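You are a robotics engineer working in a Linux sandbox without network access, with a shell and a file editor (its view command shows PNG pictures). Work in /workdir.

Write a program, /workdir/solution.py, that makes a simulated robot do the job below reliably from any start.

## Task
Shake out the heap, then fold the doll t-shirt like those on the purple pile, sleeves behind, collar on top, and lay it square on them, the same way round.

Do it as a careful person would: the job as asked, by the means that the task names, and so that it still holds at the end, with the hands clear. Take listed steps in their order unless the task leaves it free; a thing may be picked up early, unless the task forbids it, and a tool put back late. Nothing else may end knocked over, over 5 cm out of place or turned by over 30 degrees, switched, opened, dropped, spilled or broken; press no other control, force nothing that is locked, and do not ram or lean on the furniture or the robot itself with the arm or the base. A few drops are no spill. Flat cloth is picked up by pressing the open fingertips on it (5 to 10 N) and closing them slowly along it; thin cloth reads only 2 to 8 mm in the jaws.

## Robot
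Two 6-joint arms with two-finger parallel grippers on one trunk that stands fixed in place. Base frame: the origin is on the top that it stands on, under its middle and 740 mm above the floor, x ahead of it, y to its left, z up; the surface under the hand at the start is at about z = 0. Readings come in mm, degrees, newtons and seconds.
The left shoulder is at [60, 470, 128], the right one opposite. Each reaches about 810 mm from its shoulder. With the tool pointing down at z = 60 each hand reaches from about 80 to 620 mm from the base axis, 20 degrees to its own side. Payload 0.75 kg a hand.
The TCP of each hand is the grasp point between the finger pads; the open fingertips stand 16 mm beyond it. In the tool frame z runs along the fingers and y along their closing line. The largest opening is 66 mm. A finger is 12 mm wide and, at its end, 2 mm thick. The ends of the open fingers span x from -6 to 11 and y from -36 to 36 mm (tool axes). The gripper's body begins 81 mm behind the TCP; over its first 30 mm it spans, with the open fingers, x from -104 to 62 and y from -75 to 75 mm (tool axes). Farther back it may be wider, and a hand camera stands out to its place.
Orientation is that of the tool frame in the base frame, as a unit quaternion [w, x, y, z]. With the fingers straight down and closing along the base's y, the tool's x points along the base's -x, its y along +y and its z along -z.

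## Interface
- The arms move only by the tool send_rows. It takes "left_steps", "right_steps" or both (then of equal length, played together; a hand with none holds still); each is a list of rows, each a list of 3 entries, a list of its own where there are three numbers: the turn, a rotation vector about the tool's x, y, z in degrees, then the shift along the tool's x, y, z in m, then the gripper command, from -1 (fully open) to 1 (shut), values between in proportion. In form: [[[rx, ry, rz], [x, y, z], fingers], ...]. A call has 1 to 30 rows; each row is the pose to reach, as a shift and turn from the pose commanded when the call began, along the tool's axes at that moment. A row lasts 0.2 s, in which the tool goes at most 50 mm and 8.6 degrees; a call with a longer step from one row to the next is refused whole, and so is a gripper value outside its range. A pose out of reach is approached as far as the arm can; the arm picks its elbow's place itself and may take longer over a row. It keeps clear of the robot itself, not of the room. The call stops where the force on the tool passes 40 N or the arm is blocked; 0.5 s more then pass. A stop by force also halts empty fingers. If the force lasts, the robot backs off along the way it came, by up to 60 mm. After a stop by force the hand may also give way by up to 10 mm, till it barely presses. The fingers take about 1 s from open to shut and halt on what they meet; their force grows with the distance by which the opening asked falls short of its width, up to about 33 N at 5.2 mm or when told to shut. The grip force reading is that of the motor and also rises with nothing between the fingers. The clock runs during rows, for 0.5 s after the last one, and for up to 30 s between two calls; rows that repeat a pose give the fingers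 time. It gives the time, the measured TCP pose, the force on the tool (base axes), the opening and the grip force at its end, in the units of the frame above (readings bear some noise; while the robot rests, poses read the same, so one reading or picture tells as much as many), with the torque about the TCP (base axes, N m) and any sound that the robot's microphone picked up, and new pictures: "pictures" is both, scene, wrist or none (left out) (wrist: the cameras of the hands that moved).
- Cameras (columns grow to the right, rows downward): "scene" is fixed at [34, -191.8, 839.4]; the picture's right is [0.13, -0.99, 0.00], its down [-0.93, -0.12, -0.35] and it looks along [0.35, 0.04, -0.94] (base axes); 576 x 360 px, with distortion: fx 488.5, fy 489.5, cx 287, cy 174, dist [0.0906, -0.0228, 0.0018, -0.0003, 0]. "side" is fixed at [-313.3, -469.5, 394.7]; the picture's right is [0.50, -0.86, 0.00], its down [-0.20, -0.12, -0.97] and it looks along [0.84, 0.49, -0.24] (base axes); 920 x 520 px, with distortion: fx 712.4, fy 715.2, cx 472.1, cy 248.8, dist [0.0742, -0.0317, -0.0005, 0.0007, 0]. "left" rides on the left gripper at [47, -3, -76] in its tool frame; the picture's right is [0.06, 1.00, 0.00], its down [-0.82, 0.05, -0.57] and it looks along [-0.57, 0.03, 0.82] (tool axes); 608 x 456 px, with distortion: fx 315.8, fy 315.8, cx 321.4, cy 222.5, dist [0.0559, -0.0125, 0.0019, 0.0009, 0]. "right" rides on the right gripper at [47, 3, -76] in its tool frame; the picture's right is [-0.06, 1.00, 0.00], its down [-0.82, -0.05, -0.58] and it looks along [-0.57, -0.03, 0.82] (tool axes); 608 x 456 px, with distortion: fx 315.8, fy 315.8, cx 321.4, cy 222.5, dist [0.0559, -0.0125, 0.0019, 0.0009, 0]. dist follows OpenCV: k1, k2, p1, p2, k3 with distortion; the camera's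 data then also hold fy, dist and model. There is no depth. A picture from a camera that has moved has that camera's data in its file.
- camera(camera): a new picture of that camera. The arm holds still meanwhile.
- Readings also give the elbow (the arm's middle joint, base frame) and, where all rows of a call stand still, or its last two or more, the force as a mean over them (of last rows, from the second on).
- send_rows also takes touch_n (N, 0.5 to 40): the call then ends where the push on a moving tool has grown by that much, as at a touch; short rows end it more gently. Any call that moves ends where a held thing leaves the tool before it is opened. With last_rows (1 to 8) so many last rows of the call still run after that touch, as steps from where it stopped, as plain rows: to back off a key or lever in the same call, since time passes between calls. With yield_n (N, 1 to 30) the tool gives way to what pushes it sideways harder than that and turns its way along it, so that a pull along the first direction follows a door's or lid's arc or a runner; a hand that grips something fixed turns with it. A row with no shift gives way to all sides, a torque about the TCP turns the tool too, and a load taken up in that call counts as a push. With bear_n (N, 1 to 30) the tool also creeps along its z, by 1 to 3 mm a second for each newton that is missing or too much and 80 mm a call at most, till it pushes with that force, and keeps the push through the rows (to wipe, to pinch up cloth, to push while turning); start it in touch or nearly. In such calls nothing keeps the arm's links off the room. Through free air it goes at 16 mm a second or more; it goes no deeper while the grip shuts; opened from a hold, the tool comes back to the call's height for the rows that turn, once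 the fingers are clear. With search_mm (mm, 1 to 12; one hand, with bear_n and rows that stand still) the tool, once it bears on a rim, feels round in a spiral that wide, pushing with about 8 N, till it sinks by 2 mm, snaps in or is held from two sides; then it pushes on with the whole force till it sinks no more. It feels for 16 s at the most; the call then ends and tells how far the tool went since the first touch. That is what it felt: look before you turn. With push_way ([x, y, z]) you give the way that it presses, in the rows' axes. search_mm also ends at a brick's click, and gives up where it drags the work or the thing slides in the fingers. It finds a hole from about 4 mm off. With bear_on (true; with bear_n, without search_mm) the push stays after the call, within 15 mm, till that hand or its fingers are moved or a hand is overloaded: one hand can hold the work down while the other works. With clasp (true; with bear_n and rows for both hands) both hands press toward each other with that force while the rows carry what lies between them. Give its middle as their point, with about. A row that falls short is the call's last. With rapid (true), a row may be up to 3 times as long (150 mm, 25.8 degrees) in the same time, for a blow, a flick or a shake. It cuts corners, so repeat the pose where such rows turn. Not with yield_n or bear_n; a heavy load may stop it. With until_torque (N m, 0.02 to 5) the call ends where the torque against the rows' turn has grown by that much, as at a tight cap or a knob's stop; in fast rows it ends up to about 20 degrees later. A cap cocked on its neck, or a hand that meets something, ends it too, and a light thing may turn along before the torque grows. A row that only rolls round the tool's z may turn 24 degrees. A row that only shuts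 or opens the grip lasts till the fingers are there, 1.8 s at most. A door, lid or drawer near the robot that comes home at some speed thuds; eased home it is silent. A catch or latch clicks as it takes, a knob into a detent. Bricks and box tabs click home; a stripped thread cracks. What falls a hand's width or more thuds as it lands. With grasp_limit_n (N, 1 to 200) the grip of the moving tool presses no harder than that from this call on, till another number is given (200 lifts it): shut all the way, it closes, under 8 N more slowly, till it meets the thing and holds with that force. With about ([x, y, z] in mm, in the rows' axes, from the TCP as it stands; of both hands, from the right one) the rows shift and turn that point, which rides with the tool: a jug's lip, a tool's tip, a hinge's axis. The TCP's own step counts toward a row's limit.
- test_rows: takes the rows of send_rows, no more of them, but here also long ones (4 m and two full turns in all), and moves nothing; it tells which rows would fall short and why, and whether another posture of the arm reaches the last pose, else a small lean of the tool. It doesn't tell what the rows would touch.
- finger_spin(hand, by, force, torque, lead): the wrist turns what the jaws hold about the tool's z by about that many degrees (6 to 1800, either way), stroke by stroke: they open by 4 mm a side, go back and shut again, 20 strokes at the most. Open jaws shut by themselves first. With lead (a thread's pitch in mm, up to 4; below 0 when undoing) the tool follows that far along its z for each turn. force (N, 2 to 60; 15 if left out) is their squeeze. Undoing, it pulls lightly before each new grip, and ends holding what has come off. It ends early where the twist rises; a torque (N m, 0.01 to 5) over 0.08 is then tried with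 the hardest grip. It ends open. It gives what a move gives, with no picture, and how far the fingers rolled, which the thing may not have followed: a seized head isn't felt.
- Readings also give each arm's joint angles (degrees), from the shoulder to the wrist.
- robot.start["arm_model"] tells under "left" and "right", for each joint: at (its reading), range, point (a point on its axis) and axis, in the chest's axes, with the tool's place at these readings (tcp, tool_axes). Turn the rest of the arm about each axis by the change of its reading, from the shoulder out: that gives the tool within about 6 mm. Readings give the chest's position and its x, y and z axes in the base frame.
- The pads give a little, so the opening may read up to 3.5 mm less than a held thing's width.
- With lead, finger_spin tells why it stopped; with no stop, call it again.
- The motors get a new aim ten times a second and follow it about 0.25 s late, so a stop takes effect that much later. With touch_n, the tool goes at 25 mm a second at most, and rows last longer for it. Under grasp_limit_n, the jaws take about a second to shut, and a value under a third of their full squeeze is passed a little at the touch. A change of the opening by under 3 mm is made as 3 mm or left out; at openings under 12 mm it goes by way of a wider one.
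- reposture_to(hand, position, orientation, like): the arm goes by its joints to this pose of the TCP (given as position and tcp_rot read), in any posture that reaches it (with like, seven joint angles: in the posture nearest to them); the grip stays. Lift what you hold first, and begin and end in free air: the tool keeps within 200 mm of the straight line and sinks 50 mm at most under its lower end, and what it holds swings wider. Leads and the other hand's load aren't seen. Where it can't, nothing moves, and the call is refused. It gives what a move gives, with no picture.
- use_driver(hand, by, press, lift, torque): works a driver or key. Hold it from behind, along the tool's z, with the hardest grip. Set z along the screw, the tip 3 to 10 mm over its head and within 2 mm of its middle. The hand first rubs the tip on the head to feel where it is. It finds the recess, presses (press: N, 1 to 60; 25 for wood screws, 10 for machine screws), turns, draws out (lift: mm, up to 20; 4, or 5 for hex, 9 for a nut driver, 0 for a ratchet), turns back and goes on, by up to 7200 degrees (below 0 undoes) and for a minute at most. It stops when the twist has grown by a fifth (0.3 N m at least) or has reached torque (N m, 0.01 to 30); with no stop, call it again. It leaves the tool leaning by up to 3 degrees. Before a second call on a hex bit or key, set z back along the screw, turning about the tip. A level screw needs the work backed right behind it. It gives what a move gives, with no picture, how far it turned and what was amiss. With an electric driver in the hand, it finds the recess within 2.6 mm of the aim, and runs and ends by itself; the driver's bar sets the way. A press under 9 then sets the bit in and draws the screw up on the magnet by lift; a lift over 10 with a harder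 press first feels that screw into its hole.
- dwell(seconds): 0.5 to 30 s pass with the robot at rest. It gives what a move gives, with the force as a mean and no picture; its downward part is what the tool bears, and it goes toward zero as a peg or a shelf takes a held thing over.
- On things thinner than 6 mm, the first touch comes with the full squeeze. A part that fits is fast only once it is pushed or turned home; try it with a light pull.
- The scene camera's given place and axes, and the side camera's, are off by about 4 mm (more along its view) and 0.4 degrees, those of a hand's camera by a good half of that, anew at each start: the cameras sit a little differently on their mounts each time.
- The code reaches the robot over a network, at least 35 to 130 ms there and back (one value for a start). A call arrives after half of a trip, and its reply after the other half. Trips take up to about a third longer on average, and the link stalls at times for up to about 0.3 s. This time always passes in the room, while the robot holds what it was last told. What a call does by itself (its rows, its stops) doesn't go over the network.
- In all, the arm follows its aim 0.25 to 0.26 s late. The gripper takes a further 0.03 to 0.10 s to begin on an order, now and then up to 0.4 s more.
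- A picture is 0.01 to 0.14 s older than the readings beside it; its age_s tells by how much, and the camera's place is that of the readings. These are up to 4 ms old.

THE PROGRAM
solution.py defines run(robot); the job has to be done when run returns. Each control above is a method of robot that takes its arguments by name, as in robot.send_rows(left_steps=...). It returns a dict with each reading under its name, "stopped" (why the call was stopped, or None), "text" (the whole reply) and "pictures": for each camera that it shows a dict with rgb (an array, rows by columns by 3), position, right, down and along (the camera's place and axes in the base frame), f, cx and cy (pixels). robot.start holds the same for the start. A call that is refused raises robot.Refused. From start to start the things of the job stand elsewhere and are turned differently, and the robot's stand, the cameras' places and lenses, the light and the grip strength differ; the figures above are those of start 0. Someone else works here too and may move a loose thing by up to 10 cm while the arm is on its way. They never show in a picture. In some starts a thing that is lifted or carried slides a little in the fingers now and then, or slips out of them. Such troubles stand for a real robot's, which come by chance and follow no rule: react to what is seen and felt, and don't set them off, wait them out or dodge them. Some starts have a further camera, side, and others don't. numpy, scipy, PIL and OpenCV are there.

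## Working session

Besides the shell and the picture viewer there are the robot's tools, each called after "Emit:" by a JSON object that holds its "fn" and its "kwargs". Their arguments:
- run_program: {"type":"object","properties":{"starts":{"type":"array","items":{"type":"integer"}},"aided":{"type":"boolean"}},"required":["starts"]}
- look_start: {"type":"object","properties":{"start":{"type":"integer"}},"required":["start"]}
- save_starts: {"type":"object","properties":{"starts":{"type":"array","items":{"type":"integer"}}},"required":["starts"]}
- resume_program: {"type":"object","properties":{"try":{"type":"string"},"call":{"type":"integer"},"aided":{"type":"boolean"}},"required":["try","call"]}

Start 0 reads:
time: 0.0
left_position: [287.7, 14.0, 224.7]
left_tcp_rot: [-0.003, 0.003, 1.0, 0.007]
left_contact_force: [-0.1, 0.7, 0.3]
left_wrist_torque: [0.02, -0.03, 0.0]
left_grip_width: 66.0
left_grasp_force: 0.0
left_joint angles: [63.5, 36.7, 0.0, 35.6, 0.0, 108.6, 63.1]
left_elbow: [161.1, 266.8, 332.9]
right_position: [287.5, -304.3, 338.0]
right_tcp_rot: [-0.005, -0.001, 1.0, -0.004]
right_contact_force: [0.4, -0.1, -0.4]
right_wrist_torque: [0.03, 0.0, 0.0]
right_grip_width: 66.0
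right_grasp_force: 0.0
right_joint angles: [36.1, -10.7, 0.0, 80.5, 0.0, 111.0, 36.0]
right_elbow: [62.1, -468.0, 434.1]
chest position: [0.1, 0.0, 127.9]
chest axes: [[1.0, 0.0, 0.0], [0.0, 1.0, 0.0], [0.0, 0.0, 1.0]]
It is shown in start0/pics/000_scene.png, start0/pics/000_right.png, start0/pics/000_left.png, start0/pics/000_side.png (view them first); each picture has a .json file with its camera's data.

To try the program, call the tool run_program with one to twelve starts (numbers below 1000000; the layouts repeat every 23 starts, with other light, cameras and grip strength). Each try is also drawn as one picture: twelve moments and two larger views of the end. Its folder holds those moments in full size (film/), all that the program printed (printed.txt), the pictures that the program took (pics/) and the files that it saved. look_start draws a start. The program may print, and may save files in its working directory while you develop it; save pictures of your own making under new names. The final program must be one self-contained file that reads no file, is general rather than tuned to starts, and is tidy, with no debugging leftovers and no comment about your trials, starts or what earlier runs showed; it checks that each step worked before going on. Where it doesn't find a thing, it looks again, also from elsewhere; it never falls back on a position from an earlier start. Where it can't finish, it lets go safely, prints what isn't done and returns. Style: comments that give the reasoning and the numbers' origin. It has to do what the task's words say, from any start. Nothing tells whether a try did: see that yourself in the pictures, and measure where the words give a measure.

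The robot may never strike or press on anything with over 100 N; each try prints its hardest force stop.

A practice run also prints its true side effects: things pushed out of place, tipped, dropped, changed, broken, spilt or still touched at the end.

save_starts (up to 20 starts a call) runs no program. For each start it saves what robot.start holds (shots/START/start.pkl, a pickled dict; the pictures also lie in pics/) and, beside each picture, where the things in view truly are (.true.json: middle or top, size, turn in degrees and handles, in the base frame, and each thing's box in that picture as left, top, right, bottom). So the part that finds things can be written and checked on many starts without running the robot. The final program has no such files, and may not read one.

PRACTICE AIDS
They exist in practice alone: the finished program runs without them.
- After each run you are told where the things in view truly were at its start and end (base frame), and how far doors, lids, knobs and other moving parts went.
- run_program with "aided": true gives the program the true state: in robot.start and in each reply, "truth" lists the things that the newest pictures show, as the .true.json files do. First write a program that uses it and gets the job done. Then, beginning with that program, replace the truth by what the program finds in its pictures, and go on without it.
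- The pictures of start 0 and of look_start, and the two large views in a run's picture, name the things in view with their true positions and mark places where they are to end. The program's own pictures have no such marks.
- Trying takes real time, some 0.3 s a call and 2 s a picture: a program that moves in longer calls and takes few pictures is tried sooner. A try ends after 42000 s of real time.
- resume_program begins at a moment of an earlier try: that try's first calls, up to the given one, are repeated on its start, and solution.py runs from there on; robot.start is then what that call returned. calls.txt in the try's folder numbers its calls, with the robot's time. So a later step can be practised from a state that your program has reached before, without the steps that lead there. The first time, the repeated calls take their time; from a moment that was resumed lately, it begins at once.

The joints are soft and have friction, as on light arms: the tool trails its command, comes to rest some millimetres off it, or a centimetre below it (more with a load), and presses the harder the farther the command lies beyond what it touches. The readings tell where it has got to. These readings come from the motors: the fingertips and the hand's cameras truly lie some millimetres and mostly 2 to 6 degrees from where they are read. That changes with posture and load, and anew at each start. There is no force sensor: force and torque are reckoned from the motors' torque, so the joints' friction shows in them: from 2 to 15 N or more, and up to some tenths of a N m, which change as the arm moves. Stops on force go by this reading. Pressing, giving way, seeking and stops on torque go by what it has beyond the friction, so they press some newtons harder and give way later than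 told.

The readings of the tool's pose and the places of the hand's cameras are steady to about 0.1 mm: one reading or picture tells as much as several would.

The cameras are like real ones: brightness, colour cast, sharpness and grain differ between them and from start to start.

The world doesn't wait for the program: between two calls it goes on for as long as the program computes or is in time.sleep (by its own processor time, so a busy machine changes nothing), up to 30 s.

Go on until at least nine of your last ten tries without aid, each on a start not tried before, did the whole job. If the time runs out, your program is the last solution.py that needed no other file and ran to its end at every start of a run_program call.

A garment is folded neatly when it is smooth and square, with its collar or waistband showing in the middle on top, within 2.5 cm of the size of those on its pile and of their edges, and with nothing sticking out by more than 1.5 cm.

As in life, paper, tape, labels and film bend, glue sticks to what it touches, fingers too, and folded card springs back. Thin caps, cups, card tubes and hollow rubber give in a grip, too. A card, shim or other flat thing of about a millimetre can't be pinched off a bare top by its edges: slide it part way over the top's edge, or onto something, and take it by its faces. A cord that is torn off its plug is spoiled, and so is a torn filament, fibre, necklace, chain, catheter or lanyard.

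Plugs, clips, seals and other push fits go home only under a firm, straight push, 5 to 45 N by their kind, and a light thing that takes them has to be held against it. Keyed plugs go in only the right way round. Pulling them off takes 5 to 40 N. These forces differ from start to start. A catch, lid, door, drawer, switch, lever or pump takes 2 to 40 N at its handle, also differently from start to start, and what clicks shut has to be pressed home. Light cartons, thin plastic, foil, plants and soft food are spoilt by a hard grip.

```bash
cd /workdir; ls -laR . | head -50; cat start0/pics/*.json; nproc; free -g; python3 -V
```

```text
.:
total 16
drwxr-xr-x  4 agent agent 4096 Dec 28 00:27 .
drwxr-xr-x 22 root  root  4096 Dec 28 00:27 ..
drwxr-xr-x  2 agent agent 4096 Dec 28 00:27 pics
drwxr-xr-x  3 agent agent 4096 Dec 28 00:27 start0

./pics:
total 8
drwxr-xr-x 2 agent agent 4096 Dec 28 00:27 .
drwxr-xr-x 4 agent agent 4096 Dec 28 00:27 ..

./start0:
total 12
drwxr-xr-x 3 agent agent 4096 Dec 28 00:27 .
drwxr-xr-x 4 agent agent 4096 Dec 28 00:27 ..
drwxr-xr-x 2 agent agent 4096 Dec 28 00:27 pics

./start0/pics:
total 1564
drwxr-xr-x 2 agent agent   4096 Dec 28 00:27 .
drwxr-xr-x 3 agent agent   4096 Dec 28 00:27 ..
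-rw-r--r-- 1 agent agent    272 Jan  1  1970 000_left.json
-rw-r--r-- 1 agent agent 332381 Jan  1  1970 000_left.png
-rw-r--r-- 1 agent agent    275 Jan  1  1970 000_right.json
-rw-r--r-- 1 agent agent 308041 Jan  1  1970 000_right.png
-rw-r--r-- 1 agent agent    273 Jan  1  1970 000_scene.json
-rw-r--r-- 1 agent agent 320905 Jan  1  1970 000_scene.png
-rw-r--r-- 1 agent agent    276 Jan  1  1970 000_side.json
-rw-r--r-- 1 agent agent 605487 Jan  1  1970 000_side.png
{"position": [241.5, 11.0, 300.7], "right": [-0.0556, 0.9983, 0.0144], "down": [0.8208, 0.0375, 0.5699], "along": [0.5685, 0.0435, -0.8215], "f": 315.8, "cx": 321.4, "cy": 222.5, "fy": 315.8, "dist": [0.0559, -0.0125, 0.0019, 0.0009, 0], "model": "radial", "age_s": 0.032}{"position": [240.3, -300.8, 414.2], "right": [0.0569, 0.9983, -0.0104], "down": [0.8228, -0.041, 0.5669], "along": [0.5655, -0.0407, -0.8238], "f": 315.8, "cx": 321.4, "cy": 222.5, "fy": 315.8, "dist": [0.0559, -0.0125, 0.0019, 0.0009, 0], "model": "radial", "age_s": 0.024}{"position": [34.0, -191.8, 839.4], "right": [0.1265, -0.992, 0.0], "down": [-0.9298, -0.1186, -0.3484], "along": [0.3456, 0.0441, -0.9373], "f": 488.5, "cx": 287.0, "cy": 174.0, "fy": 489.5, "dist": [0.0906, -0.0228, 0.0018, -0.0003, 0], "model": "radial", "age_s": 0.035}{"position": [-313.3, -469.5, 394.7], "right": [0.5029, -0.8643, 0.0], "down": [-0.2035, -0.1184, -0.9719], "along": [0.8401, 0.4888, -0.2354], "f": 712.4, "cx": 472.1, "cy": 248.8, "fy": 715.2, "dist": [0.0742, -0.0317, -0.0005, 0.0007, 0], "model": "radial", "age_s": 0.055}2
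               total        used        free      shared  buff/cache   available
Mem:               3           0           3           0           0           3
Swap:              0           0           0
Python 3.13.15
```

View /workdir/start0/pics/000_scene.png

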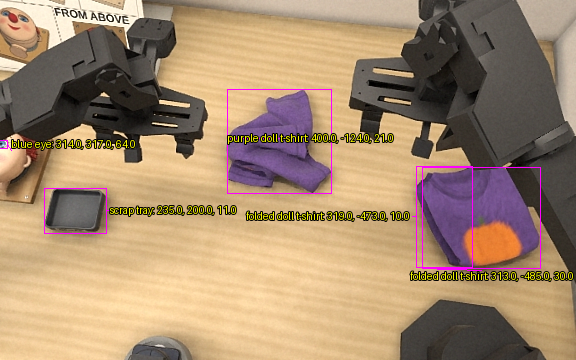

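View /workdir/start0/pics/000_side.png

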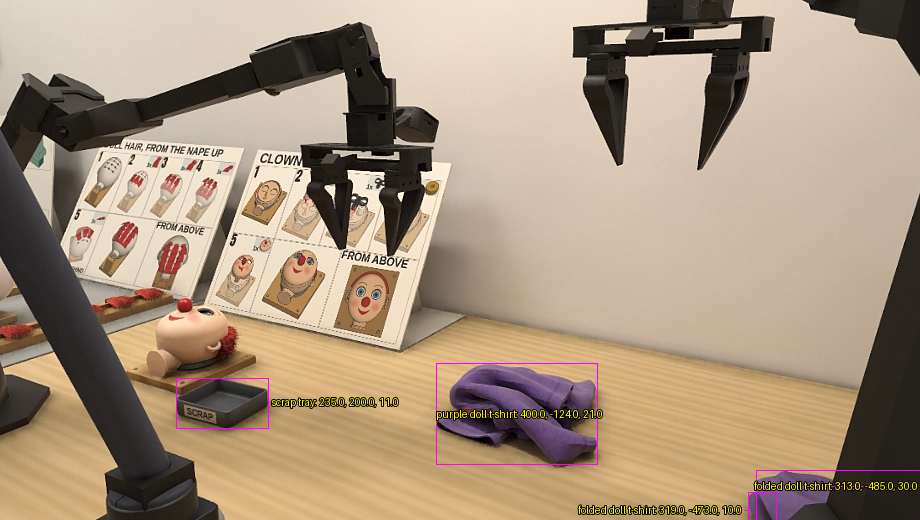

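View /workdir/start0/pics/000_left.png

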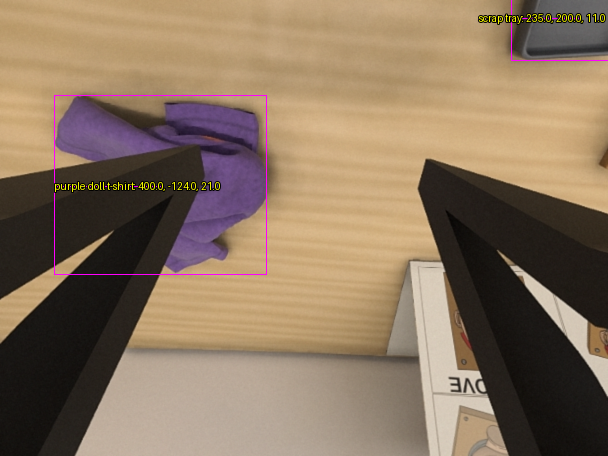

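View /workdir/start0/pics/000_right.png

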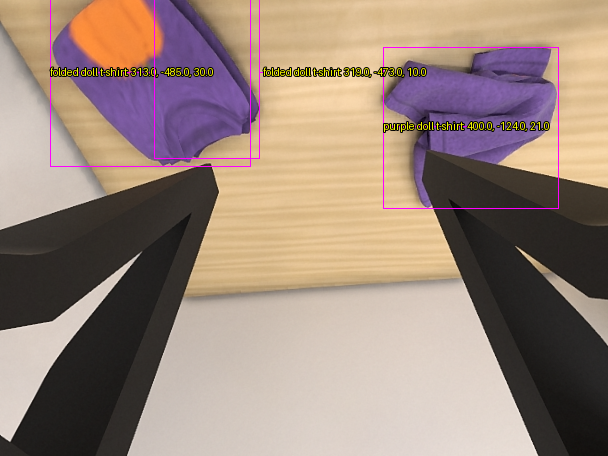

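Emit:
{"fn": "save_starts", "kwargs": {"starts": [0,1,2,3,4,5,6,7,8,9,10,11,12,13,14,15,16,17,18,19]}}

```text
shots/0: start.pkl, pics/000_scene.true.json, pics/000_right.true.json, pics/000_left.true.json, pics/000_side.true.json
shots/1: start.pkl, pics/000_scene.true.json, pics/000_right.true.json, pics/000_left.true.json, pics/000_side.true.json
shots/2: start.pkl, pics/000_scene.true.json, pics/000_right.true.json, pics/000_left.true.json, pics/000_side.true.json
shots/3: start.pkl, pics/000_scene.true.json, pics/000_right.true.json, pics/000_left.true.json, pics/000_side.true.json
shots/4: start.pkl, pics/000_scene.true.json, pics/000_right.true.json, pics/000_left.true.json, pics/000_side.true.json
shots/5: start.pkl, pics/000_scene.true.json, pics/000_right.true.json, pics/000_left.true.json, pics/000_side.true.json
shots/6: start.pkl, pics/000_scene.true.json, pics/000_right.true.json, pics/000_left.true.json, pics/000_side.true.json
shots/7: start.pkl, pics/000_scene.true.json, pics/000_right.true.json, pics/000_left.true.json, pics/000_side.true.json
shots/8: start.pkl, pics/000_scene.true.json, pics/000_right.true.json, pics/000_left.true.json, pics/000_side.true.json
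shots/9: start.pkl, pics/000_scene.true.json, pics/000_right.true.json, pics/000_left.true.json, pics/000_side.true.json
shots/10: start.pkl, pics/000_scene.true.json, pics/000_right.true.json, pics/000_left.true.json, pics/000_side.true.json
shots/11: start.pkl, pics/000_scene.true.json, pics/000_right.true.json, pics/000_left.true.json, pics/000_side.true.json
shots/12: start.pkl, pics/000_scene.true.json, pics/000_right.true.json, pics/000_left.true.json, pics/000_side.true.json
shots/13: start.pkl, pics/000_scene.true.json, pics/000_right.true.json, pics/000_left.true.json, pics/000_side.true.json
shots/14: start.pkl, pics/000_scene.true.json, pics/000_right.true.json, pics/000_left.true.json, pics/000_side.true.json
shots/15: start.pkl, pics/000_scene.true.json, pics/000_right.true.json, pics/000_left.true.json, pics/000_side.true.json
shots/16: start.pkl, pics/000_scene.true.json, pics/000_right.true.json, pics/000_left.true.json, pics/000_side.true.json
shots/17: start.pkl, pics/000_scene.true.json, pics/000_right.true.json, pics/000_left.true.json, pics/000_side.true.json
shots/18: start.pkl, pics/000_scene.true.json, pics/000_right.true.json, pics/000_left.true.json, pics/000_side.true.json
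shots/19: start.pkl, pics/000_scene.true.json, pics/000_right.true.json, pics/000_left.true.json, pics/000_side.true.json
```

Emit:
{"fn": "save_starts", "kwargs": {"starts": [20,21,22,23,24,25]}}

```text
shots/20: start.pkl, pics/000_scene.true.json, pics/000_right.true.json, pics/000_left.true.json, pics/000_side.true.json
shots/21: start.pkl, pics/000_scene.true.json, pics/000_right.true.json, pics/000_left.true.json, pics/000_side.true.json
shots/22: start.pkl, pics/000_scene.true.json, pics/000_right.true.json, pics/000_left.true.json, pics/000_side.true.json
shots/23: start.pkl, pics/000_scene.true.json, pics/000_right.true.json, pics/000_left.true.json, pics/000_side.true.json
shots/24: start.pkl, pics/000_scene.true.json, pics/000_right.true.json, pics/000_left.true.json, pics/000_side.true.json
shots/25: start.pkl, pics/000_scene.true.json, pics/000_right.true.json, pics/000_left.true.json, pics/000_side.true.json
```

```bash
cd /workdir; ls shots/0 shots/0/pics; cat shots/0/pics/000_scene.true.json; echo; python3 -c "
import pickle, numpy as np
s=pickle.load(open('shots/0/start.pkl','rb'))
for k,v in s.items():
    if k=='pictures':
        for c,p in v.items(): print(c,{a:(b.shape if a=='rgb' else b) for a,b in p.items()})
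    else: print(k,repr(v))
"; pip list 2>/dev/null; which gcc g++ cc
```

```text
shots/0:
pics
start.pkl

shots/0/pics:
000_left.json
000_left.png
000_left.true.json
000_right.json
000_right.png
000_right.true.json
000_scene.json
000_scene.png
000_scene.true.json
000_side.json
000_side.png
000_side.true.json
{"time_s": 0.0, "things": [{"name": "purple doll t-shirt", "centre": [400.0, -124.0, 21.0], "corners": [[324.0, -51.0, 10.0], [357.0, -231.0, 14.0], [522.0, -165.0, 4.0], [403.0, -42.0, 27.0]], "top_z": 62.0, "own_corners": [[365.0, -219.0, 2.0], [409.0, -189.0, 21.0], [513.0, -172.0, 3.0], [336.0, -48.0, 1.0]], "lies_open": 0.26, "neck": [491.0, -126.0, 8.0], "box": [227, 89, 331, 193]}, {"name": "scrap tray", "centre": [235.0, 200.0, 11.0], "size": [85.0, 70.0, 22.0], "yaw": -86.0, "tilt": 0, "foot_top_z": [0.0, 22.0], "box": [44, 188, 106, 233]}, {"name": "blue eye", "centre": [314.0, 317.0, 64.0], "size": [24.0, 24.0, 35.0], "yaw": -90.0, "tilt": 0, "foot_top_z": [47.0, 82.0], "box": [-4, 140, 7, 148]}, {"name": "folded doll t-shirt", "centre": [313.0, -485.0, 30.0], "size": [163.0, 178.0, 20.0], "yaw": -68.0, "tilt": 0, "foot_top_z": [20.0, 40.0], "box": [422, 167, 540, 268]}, {"name": "folded doll t-shirt", "centre": [319.0, -473.0, 10.0], "size": [163.0, 178.0, 20.0], "yaw": -70.0, "tilt": 0, "foot_top_z": [-2.0, 22.0], "box": [416, 166, 472, 267]}]}
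stopped None
text 'time: 0.0\nleft_position: [287.7, 14.0, 224.7]\nleft_tcp_rot: [-0.003, 0.003, 1.0, 0.007]\nleft_contact_force: [-0.1, 0.7, 0.3]\nleft_wrist_torque: [0.02, -0.03, 0.0]\nleft_grip_width: 66.0\nleft_grasp_force: 0.0\nleft_joint angles: [63.5, 36.7, 0.0, 35.6, 0.0, 108.6, 63.1]\nleft_elbow: [161.1, 266.8, 332.9]\nright_position: [287.5, -304.3, 338.0]\nright_tcp_rot: [-0.005, -0.001, 1.0, -0.004]\nright_contact_force: [0.4, -0.1, -0.4]\nright_wrist_torque: [0.03, 0.0, 0.0]\nright_grip_width: 66.0\nright_grasp_force: 0.0\nright_joint angles: [36.1, -10.7, 0.0, 80.5, 0.0, 111.0, 36.0]\nright_elbow: [62.1, -468.0, 434.1]\nchest position: [0.1, 0.0, 127.9]\nchest axes: [[1.0, 0.0, 0.0], [0.0, 1.0, 0.0], [0.0, 0.0, 1.0]]'
time 0.0
left_position [287.7, 14.0, 224.7]
left_tcp_rot [-0.003, 0.003, 1.0, 0.007]
left_contact_force [-0.1, 0.7, 0.3]
left_wrist_torque [0.02, -0.03, 0.0]
left_grip_width 66.0
left_grasp_force 0.0
left_joint angles [63.5, 36.7, 0.0, 35.6, 0.0, 108.6, 63.1]
left_elbow [161.1, 266.8, 332.9]
right_position [287.5, -304.3, 338.0]
right_tcp_rot [-0.005, -0.001, 1.0, -0.004]
right_contact_force [0.4, -0.1, -0.4]
right_wrist_torque [0.03, 0.0, 0.0]
right_grip_width 66.0
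right_grasp_force 0.0
right_joint angles [36.1, -10.7, 0.0, 80.5, 0.0, 111.0, 36.0]
right_elbow [62.1, -468.0, 434.1]
chest position [0.1, 0.0, 127.9]
chest axes [[1.0, 0.0, 0.0], [0.0, 1.0, 0.0], [0.0, 0.0, 1.0]]
scene {'position': array([  34. , -191.8,  839.4]), 'right': array([ 0.1265, -0.992 ,  0.    ]), 'down': array([-0.9298, -0.1186, -0.3484]), 'along': array([ 0.3456,  0.0441, -0.9373]), 'f': 488.5, 'cx': 287.0, 'cy': 174.0, 'fy': 489.5, 'dist': array([ 0.0906, -0.0228,  0.0018, -0.0003,  0.    ]), 'model': 'radial', 'age_s': 0.035, 'rgb': (360, 576, 3)}
right {'position': array([ 240.3, -300.8,  414.2]), 'right': array([ 0.0569,  0.9983, -0.0104]), 'down': array([ 0.8228, -0.041 ,  0.5669]), 'along': array([ 0.5655, -0.0407, -0.8238]), 'f': 315.8, 'cx': 321.4, 'cy': 222.5, 'fy': 315.8, 'dist': array([ 0.0559, -0.0125,  0.0019,  0.0009,  0.    ]), 'model': 'radial', 'age_s': 0.024, 'rgb': (456, 608, 3)}
left {'position': array([241.5,  11. , 300.7]), 'right': array([-0.0556,  0.9983,  0.0144]), 'down': array([0.8208, 0.0375, 0.5699]), 'along': array([ 0.5685,  0.0435, -0.8215]), 'f': 315.8, 'cx': 321.4, 'cy': 222.5, 'fy': 315.8, 'dist': array([ 0.0559, -0.0125,  0.0019,  0.0009,  0.    ]), 'model': 'radial', 'age_s': 0.032, 'rgb': (456, 608, 3)}
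side {'position': array([-313.3, -469.5,  394.7]), 'right': array([ 0.5029, -0.8643,  0.    ]), 'down': array([-0.2035, -0.1184, -0.9719]), 'along': array([ 0.8401,  0.4888, -0.2354]), 'f': 712.4, 'cx': 472.1, 'cy': 248.8, 'fy': 715.2, 'dist': array([ 0.0742, -0.0317, -0.0005,  0.0007,  0.    ]), 'model': 'radial', 'age_s': 0.055, 'rgb': (520, 920, 3)}
arm_model {'left': {'at': [63.46, 36.67, 0.0, 35.63, 0.02, 108.64, 63.09], 'range': [[-175.0, 175.0], [-104.0, 70.0], [0.0, 0.0], [2.0, 178.0], [-175.0, 175.0], [-105.0, 126.0], [-175.0, 175.0]], 'point': [[60.0, 470.0, -48.0], [60.0, 470.0, 0.0], [60.0, 470.0, 0.0], [161.4, 267.0, 205.1], [246.6, 96.5, 265.9], [289.1, 11.3, 296.3], [288.3, 12.8, 191.6]], 'axis': [[0.0, 0.0, -1.0], [0.8946, 0.4469, 0.0], [0.0, 0.0, 0.0], [0.8946, 0.4469, 0.0], [-0.4257, 0.8523, -0.304], [0.8947, 0.4468, -0.0003], [0.0077, -0.0147, 0.9999]], 'slides': [False, False, False, False, False, False, False], 'tcp': [287.7, 14.2, 96.6], 'tool_axes': [[-1.0, 0.0057, 0.007], [0.0058, 0.9999, 0.0146], [-0.0069, 0.0147, -0.9999]]}, 'right': {'at': [36.1, -10.72, 0.0, 80.51, -0.04, 111.03, 35.98], 'range': [[-175.0, 175.0], [-104.0, 70.0], [0.0, 0.0], [2.0, 178.0], [-175.0, 175.0], [-105.0, 126.0], [-175.0, 175.0]], 'point': [[60.0, -470.0, -48.0], [60.0, -470.0, 0.0], [60.0, -470.0, 0.0], [62.2, -468.4, 305.9], [213.8, -357.8, 375.0], [289.6, -302.5, 409.6], [288.5, -303.5, 304.8]], 'axis': [[0.0, 0.0, 1.0], [-0.5893, 0.8079, 0.0], [0.0, 0.0, 0.0], [-0.5893, 0.8079, 0.0], [0.7582, 0.5529, 0.3456], [-0.5891, 0.8081, -0.0006], [-0.011, -0.0088, -0.9999]], 'slides': [False, False, False, False, False, False, False], 'tcp': [287.5, -304.3, 209.8], 'tool_axes': [[-0.9999, -0.0011, 0.0103], [-0.0012, 1.0, -0.0088], [-0.0102, -0.0088, -0.9999]]}}which: no gcc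 in (/usr/local/sbin:/usr/local/bin:/usr/sbin:/usr/bin:/sbin:/bin)
which: no g++ in (/usr/local/sbin:/usr/local/bin:/usr/sbin:/usr/bin:/sbin:/bin)
which: no cc in (/usr/local/sbin:/usr/local/bin:/usr/sbin:/usr/bin:/sbin:/bin)
```

```bash
cd /workdir; mkdir -p dev view; cat > dev/mont.py <<'E'
import cv2, numpy as np, sys
def mont(ims, cols, scale=1.0, labels=None):
    ims=[cv2.resize(i,None,fx=scale,fy=scale,interpolation=cv2.INTER_AREA if scale<1 else cv2.INTER_CUBIC) for i in ims]
    h=max(i.shape[0] for i in ims); w=max(i.shape[1] for i in ims)
    rows=(len(ims)+cols-1)//cols
    out=np.zeros((rows*h,cols*w,3),np.uint8)
    for k,i in enumerate(ims):
        r,c=divmod(k,cols); out[r*h:r*h+i.shape[0],c*w:c*w+i.shape[1]]=i
        if labels: cv2.putText(out,str(labels[k]),(c*w+4,r*h+16),0,0.55,(0,255,255),2)
    return out
if __name__=='__main__':
    out,cols,scale=sys.argv[1],int(sys.argv[2]),float(sys.argv[3])
    fs=sys.argv[4:]
    cv2.imwrite(out,mont([cv2.imread(f) for f in fs],cols,scale,[f.split('/')[-1][:-4] if '000_' not in f else f.split('/')[-3] for f in fs]))
E
python3 dev/mont.py view/a.png 3 1 $(for i in $(seq 0 11); do echo shots/$i/pics/000_scene.png; done); python3 dev/mont.py view/b.png 3 1 $(for i in $(seq 12 23); do echo shots/$i/pics/000_scene.png; done)
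```

```text
(no output)
```

View /workdir/view/a.png

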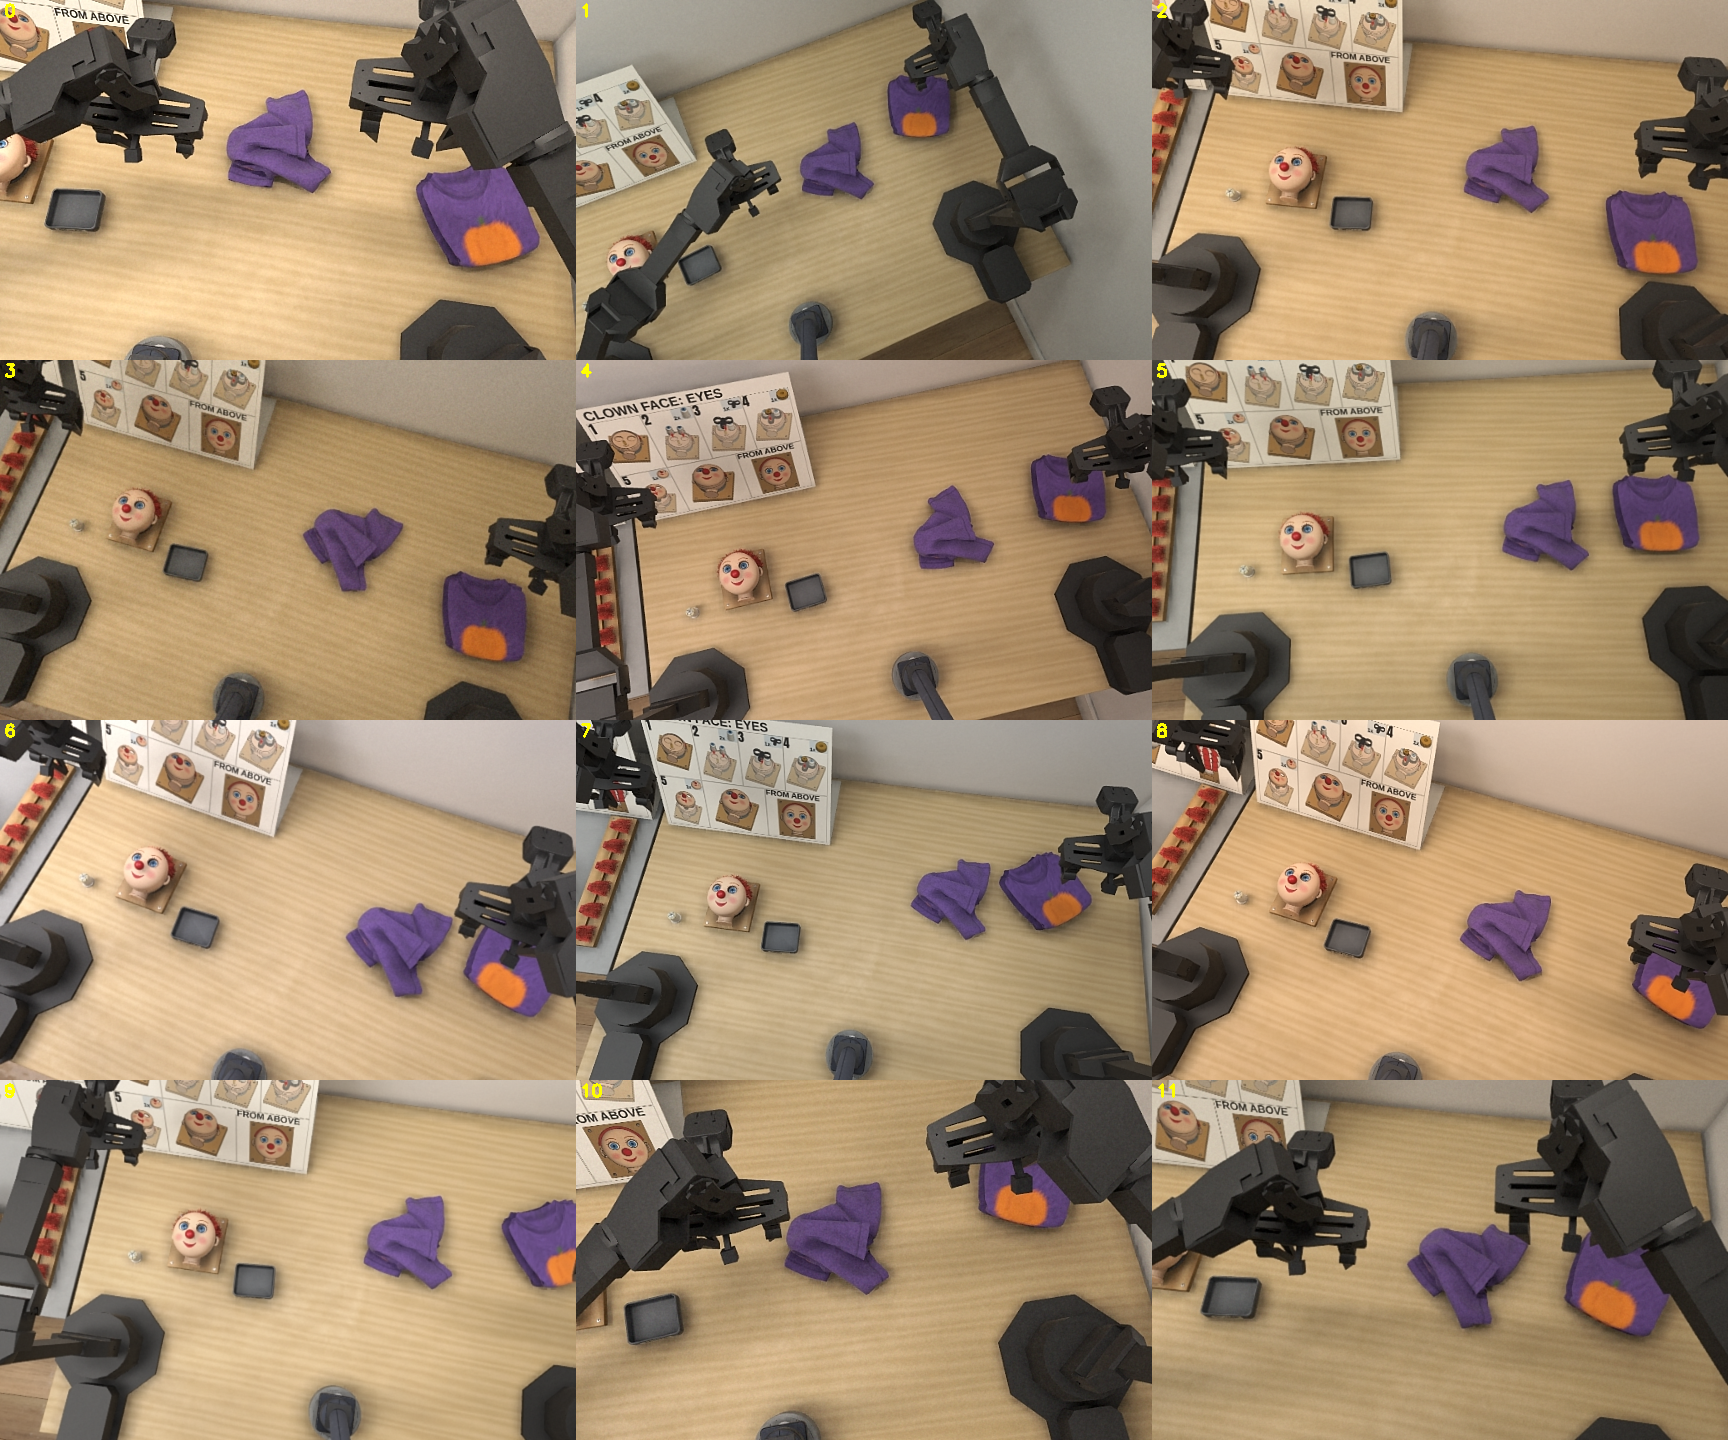

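View /workdir/view/b.png

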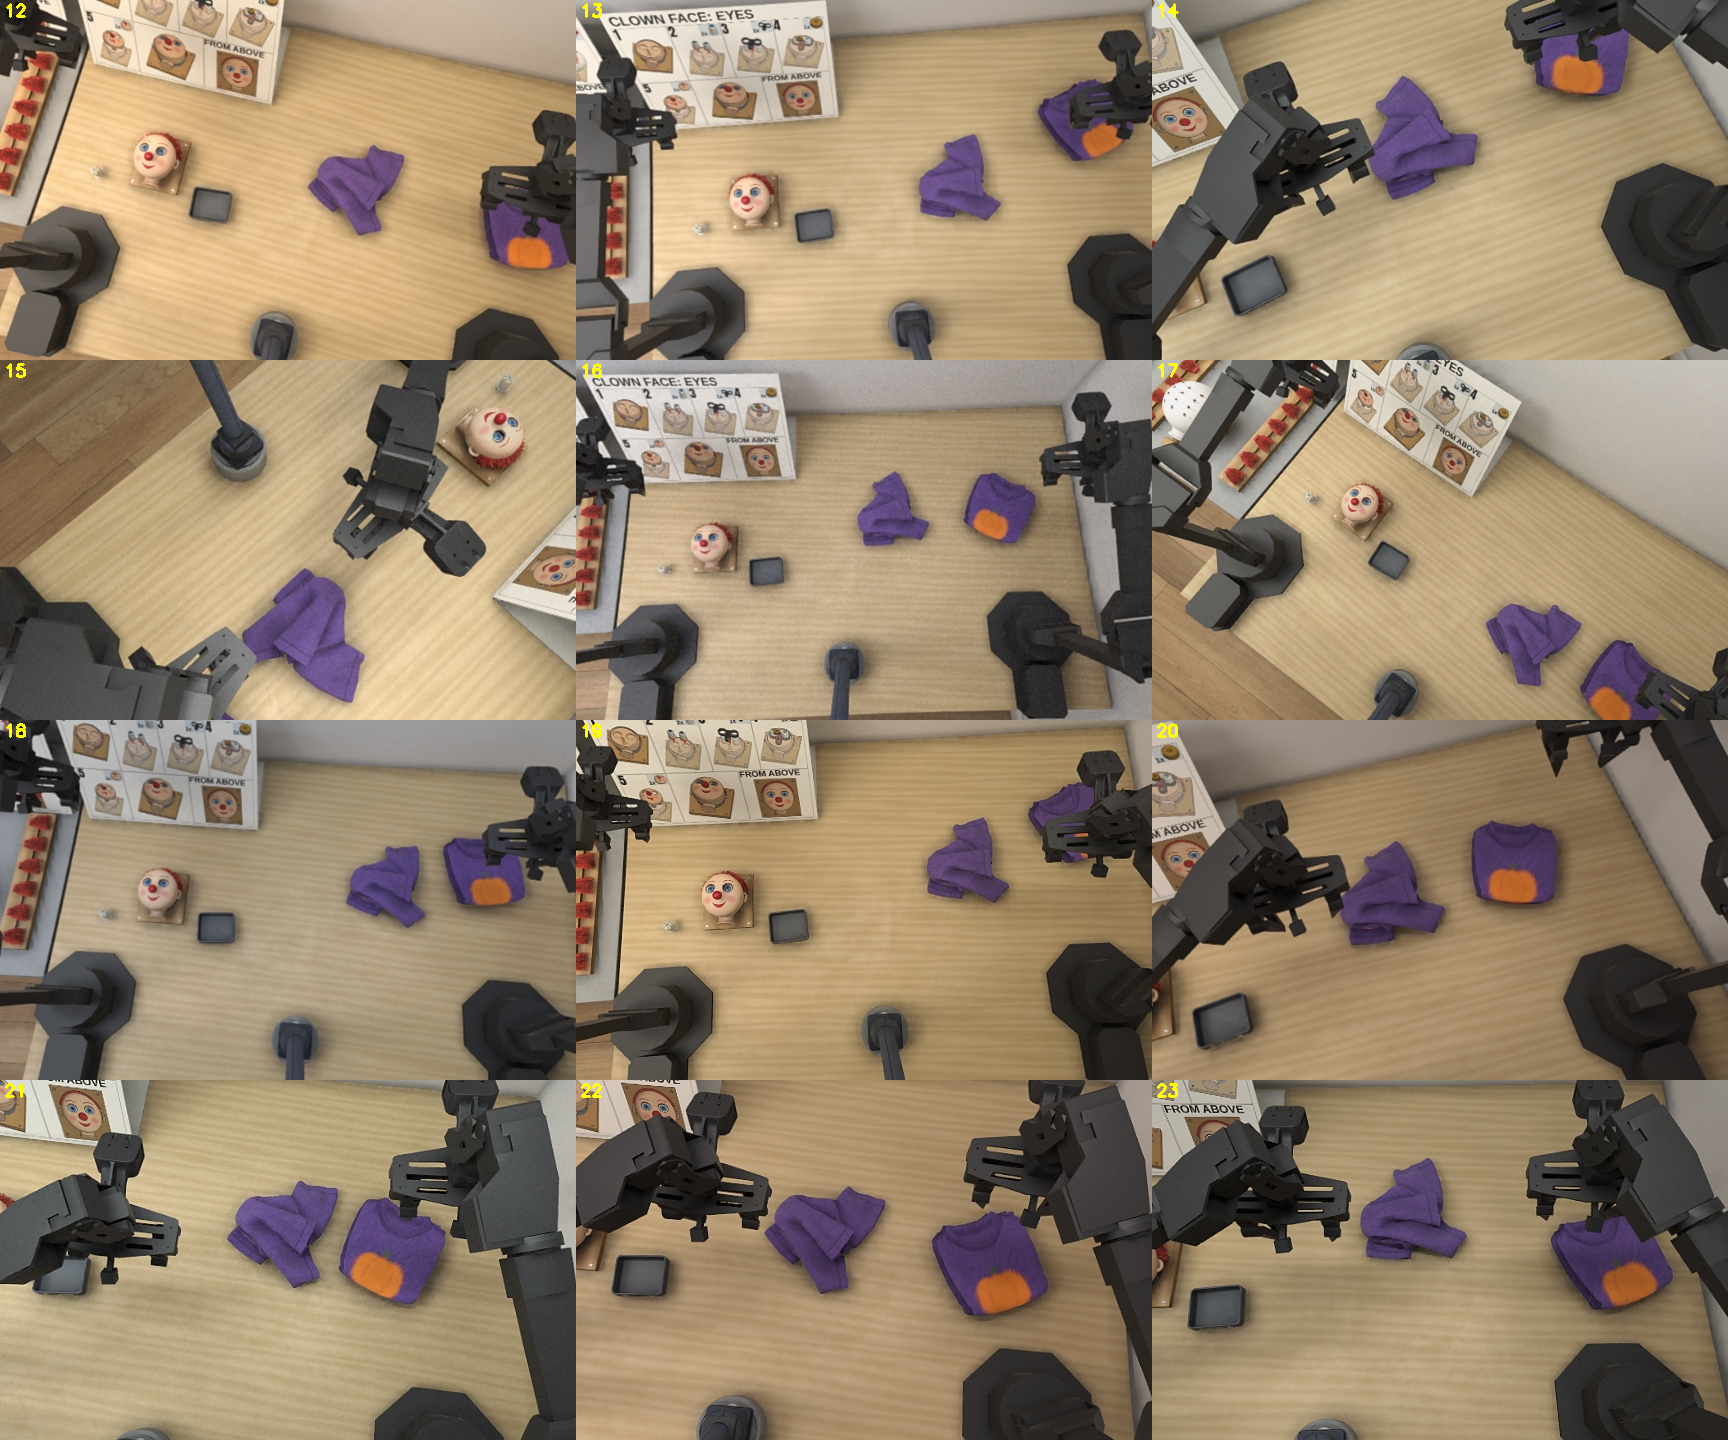

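```bash
cd /workdir; cat > dev/list.py <<'E'
import pickle, json, numpy as np, glob
for i in range(26):
    s=pickle.load(open(f'shots/{i}/start.pkl','rb'))
    T={}
    piles={}
    for f in glob.glob(f'shots/{i}/pics/*.true.json'):
        for t in json.load(open(f))['things']:
            if t['name']=='folded doll t-shirt': piles[t['centre'][2]]=t
            else: T[t['name']]=t
    h=T['purple doll t-shirt']
    oc=np.array(h['own_corners'])
    d=oc[2]-oc[3]
    print(i,'heap',h['centre'],'ang %.0f %.0f'%(np.degrees(np.arctan2(d[1],d[0])),np.linalg.norm(d)),'pile',[(p['centre'],p['yaw']) for p in piles.values()],'tray',T.get('scrap tray',{}).get('centre'))
    p=s['pictures']['scene']
    print('    cam',p['position'],p['f'],list(s['pictures']), 'L',s['left_position'],'R',s['right_position'],'sh',s['arm_model']['left']['point'][1],s['arm_model']['right']['point'][1], s['chest position'])
names=set()
for f in glob.glob(f'shots/*/pics/*.true.json'):
    for t in json.load(open(f))['things']: names.add(t['name'])
print(names)
E
python3 dev/list.py; python3 -c "import scipy, cv2, numpy, PIL; print(scipy.__version__, cv2.__version__, numpy.__version__)"; python3 -c "import matplotlib" ; python3 -c "import numba"; python3 -c "import mujoco"
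```

```text
0 heap [400.0, -124.0, 21.0] ang -35 216 pile [([313.0, -485.0, 30.0], -68.0), ([319.0, -473.0, 10.0], -70.0)] tray [235.0, 200.0, 11.0]
    cam [  34.  -191.8  839.4] 488.5 ['scene', 'right', 'left', 'side'] L [287.7, 14.0, 224.7] R [287.5, -304.3, 338.0] sh [60.0, 470.0, 0.0] [60.0, -470.0, 0.0] [0.1, 0.0, 127.9]
1 heap [340.0, -197.0, 21.0] ang -64 216 pile [([398.0, -467.0, 30.0], -112.0), ([406.0, -472.0, 10.0], -114.0)] tray [235.0, 200.0, 11.0]
    cam [   7.9 -138.5 1237.1] 488.5 ['scene', 'right', 'left', 'side'] L [288.6, 1.4, 223.9] R [359.0, -455.2, 272.3] sh [60.0, 470.0, 0.0] [60.0, -470.0, 0.0] [-0.0, -0.0, 128.1]
2 heap [373.0, -123.0, 21.0] ang -45 217 pile [([263.0, -432.0, 30.0], -84.0), ([273.0, -425.0, 10.0], -86.0)] tray [235.0, 200.0, 11.0]
    cam [ -30.3  -22.2 1021.1] 480.0 ['scene', 'right', 'left', 'side'] L [394.9, 469.2, 203.3] R [264.3, -324.7, 345.1] sh [60.0, 470.0, 0.0] [60.0, -470.0, 0.0] [0.1, -0.1, 128.1]
3 heap [383.0, -135.0, 21.0] ang -73 217 pile [([301.0, -444.0, 30.0], -82.0), ([311.0, -435.0, 10.0], -85.0)] tray [235.0, 200.0, 11.0]
    cam [  67.8  -81.1 1060.2] 488.5 ['scene', 'right', 'left', 'side'] L [394.8, 471.3, 203.2] R [325.7, -370.4, 327.4] sh [60.0, 470.0, 0.0] [60.0, -470.0, 0.0] [-0.2, -0.0, 127.8]
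4 heap [297.0, -161.0, 21.0] ang -40 217 pile [([339.0, -481.0, 30.0], -104.0), ([348.0, -487.0, 10.0], -107.0)] tray [235.0, 200.0, 11.0]
    cam [  64.3  109.1 1085.3] 454.9 ['scene', 'right', 'left', 'side'] L [395.9, 469.6, 247.5] R [297.5, -403.1, 253.5] sh [60.0, 470.0, 0.0] [60.0, -470.0, 0.0] [-0.1, 0.0, 128.1]
5 heap [311.0, -184.0, 21.0] ang -52 216 pile [([325.0, -430.0, 30.0], -92.0), ([333.0, -429.0, 10.0], -95.0)] tray [235.0, 200.0, 11.0]
    cam [  29.8   67.  1022.4] 472.4 ['scene', 'right', 'left', 'side'] L [395.4, 471.1, 203.5] R [308.0, -283.3, 332.3] sh [60.0, 470.0, 0.0] [60.0, -470.0, 0.0] [-0.1, 0.1, 128.0]
6 heap [358.0, -202.0, 21.0] ang -64 217 pile [([392.0, -432.0, 30.0], -105.0), ([400.0, -438.0, 10.0], -108.0)] tray [235.0, 200.0, 11.0]
    cam [  28.8  -85.4 1002.5] 488.5 ['scene', 'right', 'left', 'side'] L [395.5, 469.7, 203.6] R [302.5, -289.0, 332.1] sh [60.0, 470.0, 0.0] [60.0, -470.0, 0.0] [-0.1, -0.1, 128.1]
7 heap [397.0, -196.0, 21.0] ang -58 216 pile [([437.0, -415.0, 30.0], -52.0), ([439.0, -409.0, 10.0], -54.0)] tray [235.0, 200.0, 11.0]
    cam [   9.4  -29.  1070.1] 454.3 ['scene', 'right', 'left', 'side'] L [396.6, 470.2, 292.5] R [354.4, -381.6, 298.5] sh [60.0, 470.0, 0.0] [60.0, -470.0, 0.0] [-0.1, -0.0, 128.1]
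8 heap [363.0, -123.0, 21.0] ang -50 217 pile [([375.0, -488.0, 30.0], -107.0), ([383.0, -494.0, 10.0], -110.0)] tray [235.0, 200.0, 11.0]
    cam [ -23.2  -95.6 1033.2] 488.5 ['scene', 'right', 'left', 'side'] L [396.7, 470.7, 280.4] R [281.9, -354.0, 285.5] sh [60.0, 470.0, 0.0] [60.0, -470.0, 0.0] [-0.0, -0.1, 128.0]
9 heap [370.0, -113.0, 21.0] ang -45 216 pile [([410.0, -411.0, 30.0], -61.0), ([414.0, -401.0, 10.0], -64.0)] tray [235.0, 200.0, 11.0]
    cam [  85.8  110.2 1049.4] 488.5 ['scene', 'right', 'left', 'side'] L [395.4, 469.6, 203.3] R [272.2, -318.0, 343.2] sh [60.0, 470.0, 0.0] [60.0, -470.0, 0.0] [0.0, 0.2, 128.0]
10 heap [326.0, -125.0, 21.0] ang -61 217 pile [([377.0, -479.0, 30.0], -112.0), ([385.0, -483.0, 10.0], -115.0)] tray [235.0, 200.0, 11.0]
    cam [  84.  -134.2  853.3] 488.5 ['scene', 'right', 'left', 'side'] L [288.2, -3.2, 224.1] R [281.4, -308.6, 339.0] sh [60.0, 470.0, 0.0] [60.0, -470.0, 0.0] [-0.2, -0.1, 128.1]
11 heap [390.0, -195.0, 21.0] ang -76 216 pile [([390.0, -464.0, 30.0], -111.0), ([399.0, -469.0, 10.0], -114.0)] tray [285.0, 200.0, 11.0]
    cam [  43.5 -189.3  820.4] 488.5 ['scene', 'right', 'left', 'side'] L [288.8, 1.6, 224.4] R [297.6, -293.3, 329.8] sh [60.0, 470.0, 0.0] [60.0, -470.0, 0.0] [-0.1, 0.1, 128.1]
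12 heap [354.0, -100.0, 21.0] ang -63 217 pile [([347.0, -470.0, 30.0], -79.0), ([355.0, -459.0, 10.0], -81.0)] tray [235.0, 200.0, 11.0]
    cam [ 151.4   14.5 1066.5] 483.5 ['scene', 'right', 'left', 'side'] L [396.8, 469.6, 292.7] R [325.2, -311.4, 298.0] sh [60.0, 470.0, 0.0] [60.0, -470.0, 0.0] [0.1, -0.0, 128.0]
13 heap [307.0, -136.0, 21.0] ang -45 216 pile [([430.0, -455.0, 30.0], -65.0), ([436.0, -443.0, 10.0], -67.0)] tray [235.0, 200.0, 11.0]
    cam [ 169.6   95.9 1078.6] 457.3 ['scene', 'right', 'left', 'side'] L [395.7, 469.8, 242.7] R [373.4, -348.3, 248.3] sh [60.0, 470.0, 0.0] [60.0, -470.0, 0.0] [0.1, 0.2, 128.0]
14 heap [361.0, -126.0, 21.0] ang -31 216 pile [([405.0, -473.0, 30.0], -120.0), ([413.0, -474.0, 10.0], -123.0)] tray [235.0, 200.0, 11.0]
    cam [117.6 -69.3 849.4] 488.5 ['scene', 'right', 'left', 'side'] L [288.4, 7.1, 224.5] R [338.7, -332.8, 256.5] sh [60.0, 470.0, 0.0] [60.0, -470.0, 0.0] [0.1, -0.1, 127.9]
15 heap [316.0, -135.0, 21.0] ang -31 216 pile [([336.0, -401.0, 30.0], -84.0), ([346.0, -393.0, 10.0], -86.0)] tray [235.0, 200.0, 11.0]
    cam [ 348.7 -224.5  836.8] 488.5 ['scene', 'right', 'left', 'side'] L [288.6, 3.1, 224.1] R [290.2, -301.6, 299.2] sh [60.0, 470.0, 0.0] [60.0, -470.0, 0.0] [0.0, 0.2, 128.1]
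16 heap [380.0, -126.0, 21.0] ang -29 217 pile [([386.0, -427.0, 30.0], -117.0), ([394.0, -429.0, 10.0], -120.0)] tray [235.0, 200.0, 11.0]
    cam [  57.4  -41.3 1112.6] 418.6 ['scene', 'right', 'left', 'side'] L [394.8, 470.6, 203.5] R [345.0, -445.9, 334.9] sh [60.0, 470.0, 0.0] [60.0, -470.0, 0.0] [0.0, 0.1, 128.0]
17 heap [285.0, -181.0, 21.0] ang -60 217 pile [([312.0, -421.0, 30.0], -98.0), ([320.0, -426.0, 10.0], -101.0)] tray [235.0, 200.0, 11.0]
    cam [ 166.3   -4.7 1096.3] 440.6 ['scene', 'right', 'left', 'side'] L [396.6, 469.6, 302.3] R [285.4, -372.5, 308.9] sh [60.0, 470.0, 0.0] [60.0, -470.0, 0.0] [0.1, 0.0, 127.8]
18 heap [368.0, -197.0, 21.0] ang -52 216 pile [([418.0, -426.0, 30.0], -80.0), ([427.0, -415.0, 10.0], -83.0)] tray [235.0, 200.0, 11.0]
    cam [  39.9   19.6 1064.9] 453.5 ['scene', 'right', 'left', 'side'] L [396.6, 470.0, 289.7] R [338.3, -354.7, 295.8] sh [60.0, 470.0, 0.0] [60.0, -470.0, 0.0] [0.1, 0.1, 128.1]
19 heap [358.0, -210.0, 21.0] ang -45 216 pile [([444.0, -480.0, 30.0], -62.0), ([449.0, -470.0, 10.0], -65.0)] tray [235.0, 200.0, 11.0]
    cam [  71.7   50.9 1041.6] 457.1 ['scene', 'right', 'left', 'side'] L [395.4, 469.7, 203.1] R [281.3, -309.8, 321.1] sh [60.0, 470.0, 0.0] [60.0, -470.0, 0.0] [0.0, 0.2, 128.1]
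20 heap [371.0, -115.0, 21.0] ang -41 216 pile [([371.0, -375.0, 30.0], -110.0), ([379.0, -380.0, 10.0], -113.0)] tray [235.0, 200.0, 11.0]
    cam [  -5.4 -109.9  868.6] 488.5 ['scene', 'right', 'left', 'side'] L [289.0, 4.2, 224.3] R [379.8, -437.8, 287.9] sh [60.0, 470.0, 0.0] [60.0, -470.0, 0.0] [-0.2, -0.1, 128.0]
21 heap [416.0, -178.0, 21.0] ang -63 216 pile [([393.0, -377.0, 30.0], -109.0), ([401.0, -383.0, 10.0], -112.0)] tray [285.0, 200.0, 11.0]
    cam [ 130.7 -223.2  863.2] 488.5 ['scene', 'right', 'left', 'side'] L [287.9, 14.8, 224.3] R [362.2, -382.9, 297.2] sh [60.0, 470.0, 0.0] [60.0, -470.0, 0.0] [0.1, -0.0, 127.9]
22 heap [342.0, -105.0, 21.0] ang -74 216 pile [([307.0, -406.0, 30.0], -66.0), ([313.0, -394.0, 10.0], -69.0)] tray [235.0, 200.0, 11.0]
    cam [  78.4 -211.4  856.1] 488.5 ['scene', 'right', 'left', 'side'] L [288.5, 7.6, 224.0] R [312.8, -371.4, 286.5] sh [60.0, 470.0, 0.0] [60.0, -470.0, 0.0] [-0.0, 0.2, 127.9]
23 heap [400.0, -124.0, 21.0] ang -35 216 pile [([313.0, -485.0, 30.0], -68.0), ([319.0, -473.0, 10.0], -70.0)] tray [235.0, 200.0, 11.0]
    cam [  31.2 -173.7  845.3] 488.5 ['scene', 'right', 'left', 'side'] L [288.2, 5.2, 224.4] R [296.8, -358.9, 257.6] sh [60.0, 470.0, 0.0] [60.0, -470.0, 0.0] [0.1, -0.2, 128.0]
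24 heap [340.0, -197.0, 21.0] ang -64 216 pile [([398.0, -467.0, 30.0], -112.0), ([406.0, -472.0, 10.0], -114.0)] tray [235.0, 200.0, 11.0]
    cam [ -7.1 -98.5 993.7] 488.5 ['scene', 'right', 'left', 'side'] L [395.5, 470.4, 203.1] R [295.2, -296.8, 336.4] sh [60.0, 470.0, 0.0] [60.0, -470.0, 0.0] [0.1, 0.2, 127.9]
25 heap [373.0, -123.0, 21.0] ang -45 216 pile [([263.0, -432.0, 30.0], -84.0), ([273.0, -425.0, 10.0], -86.0)] tray [235.0, 200.0, 11.0]
    cam [253.8 -60.9 889.1] 488.5 ['scene', 'right', 'left', 'side'] L [287.8, 10.5, 224.3] R [417.2, -399.1, 226.4] sh [60.0, 470.0, 0.0] [60.0, -470.0, 0.0] [-0.1, -0.1, 127.9]
{'leaflet', 'folded doll t-shirt', 'scrap tray', 'purple doll t-shirt', 'eye clamp', 'blue eye'}
1.16.1 4.12.0 2.3.5Traceback (most recent call last):
  File "<string>", line 1, in <module>
    import matplotlib
ModuleNotFoundError: No module named 'matplotlib'
Traceback (most recent call last):
  File "<string>", line 1, in <module>
    import numba
ModuleNotFoundError: No module named 'numba'
```

Emit:
{"fn": "look_start", "kwargs": {"start": 16}}

```text
time: 0.0
left_position: [394.8, 470.6, 203.5]
left_tcp_rot: [-0.007, 0.0, 1.0, 0.0]
left_contact_force: [-0.3, -0.2, 0.0]
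left_wrist_torque: [-0.01, -0.03, -0.05]
left_grip_width: 66.0
left_grasp_force: 0.0
left_joint angles: [-0.1, -3.9, 0.0, 99.3, 0.0, 85.4, -0.2]
left_elbow: [98.8, 470.0, 431.1]
right_position: [345.0, -445.9, 334.9]
right_tcp_rot: [-0.007, -0.001, 1.0, 0.0]
right_contact_force: [0.2, 0.3, -0.7]
right_wrist_torque: [-0.01, -0.07, 0.02]
right_grip_width: 66.0
right_grasp_force: 0.1
right_joint angles: [4.8, -10.1, 0.0, 80.5, 0.0, 110.5, 4.7]
right_elbow: [66.0, -469.0, 434.0]
chest position: [0.0, 0.1, 128.0]
chest axes: [[1.0, 0.0004, 0.0], [-0.0004, 1.0, 0.0], [0.0, 0.0, 1.0]]
pictures: runs/003_start16/pics/000_scene.png, runs/003_start16/pics/000_right.png, runs/003_start16/pics/000_left.png, runs/003_start16/pics/000_side.png
```

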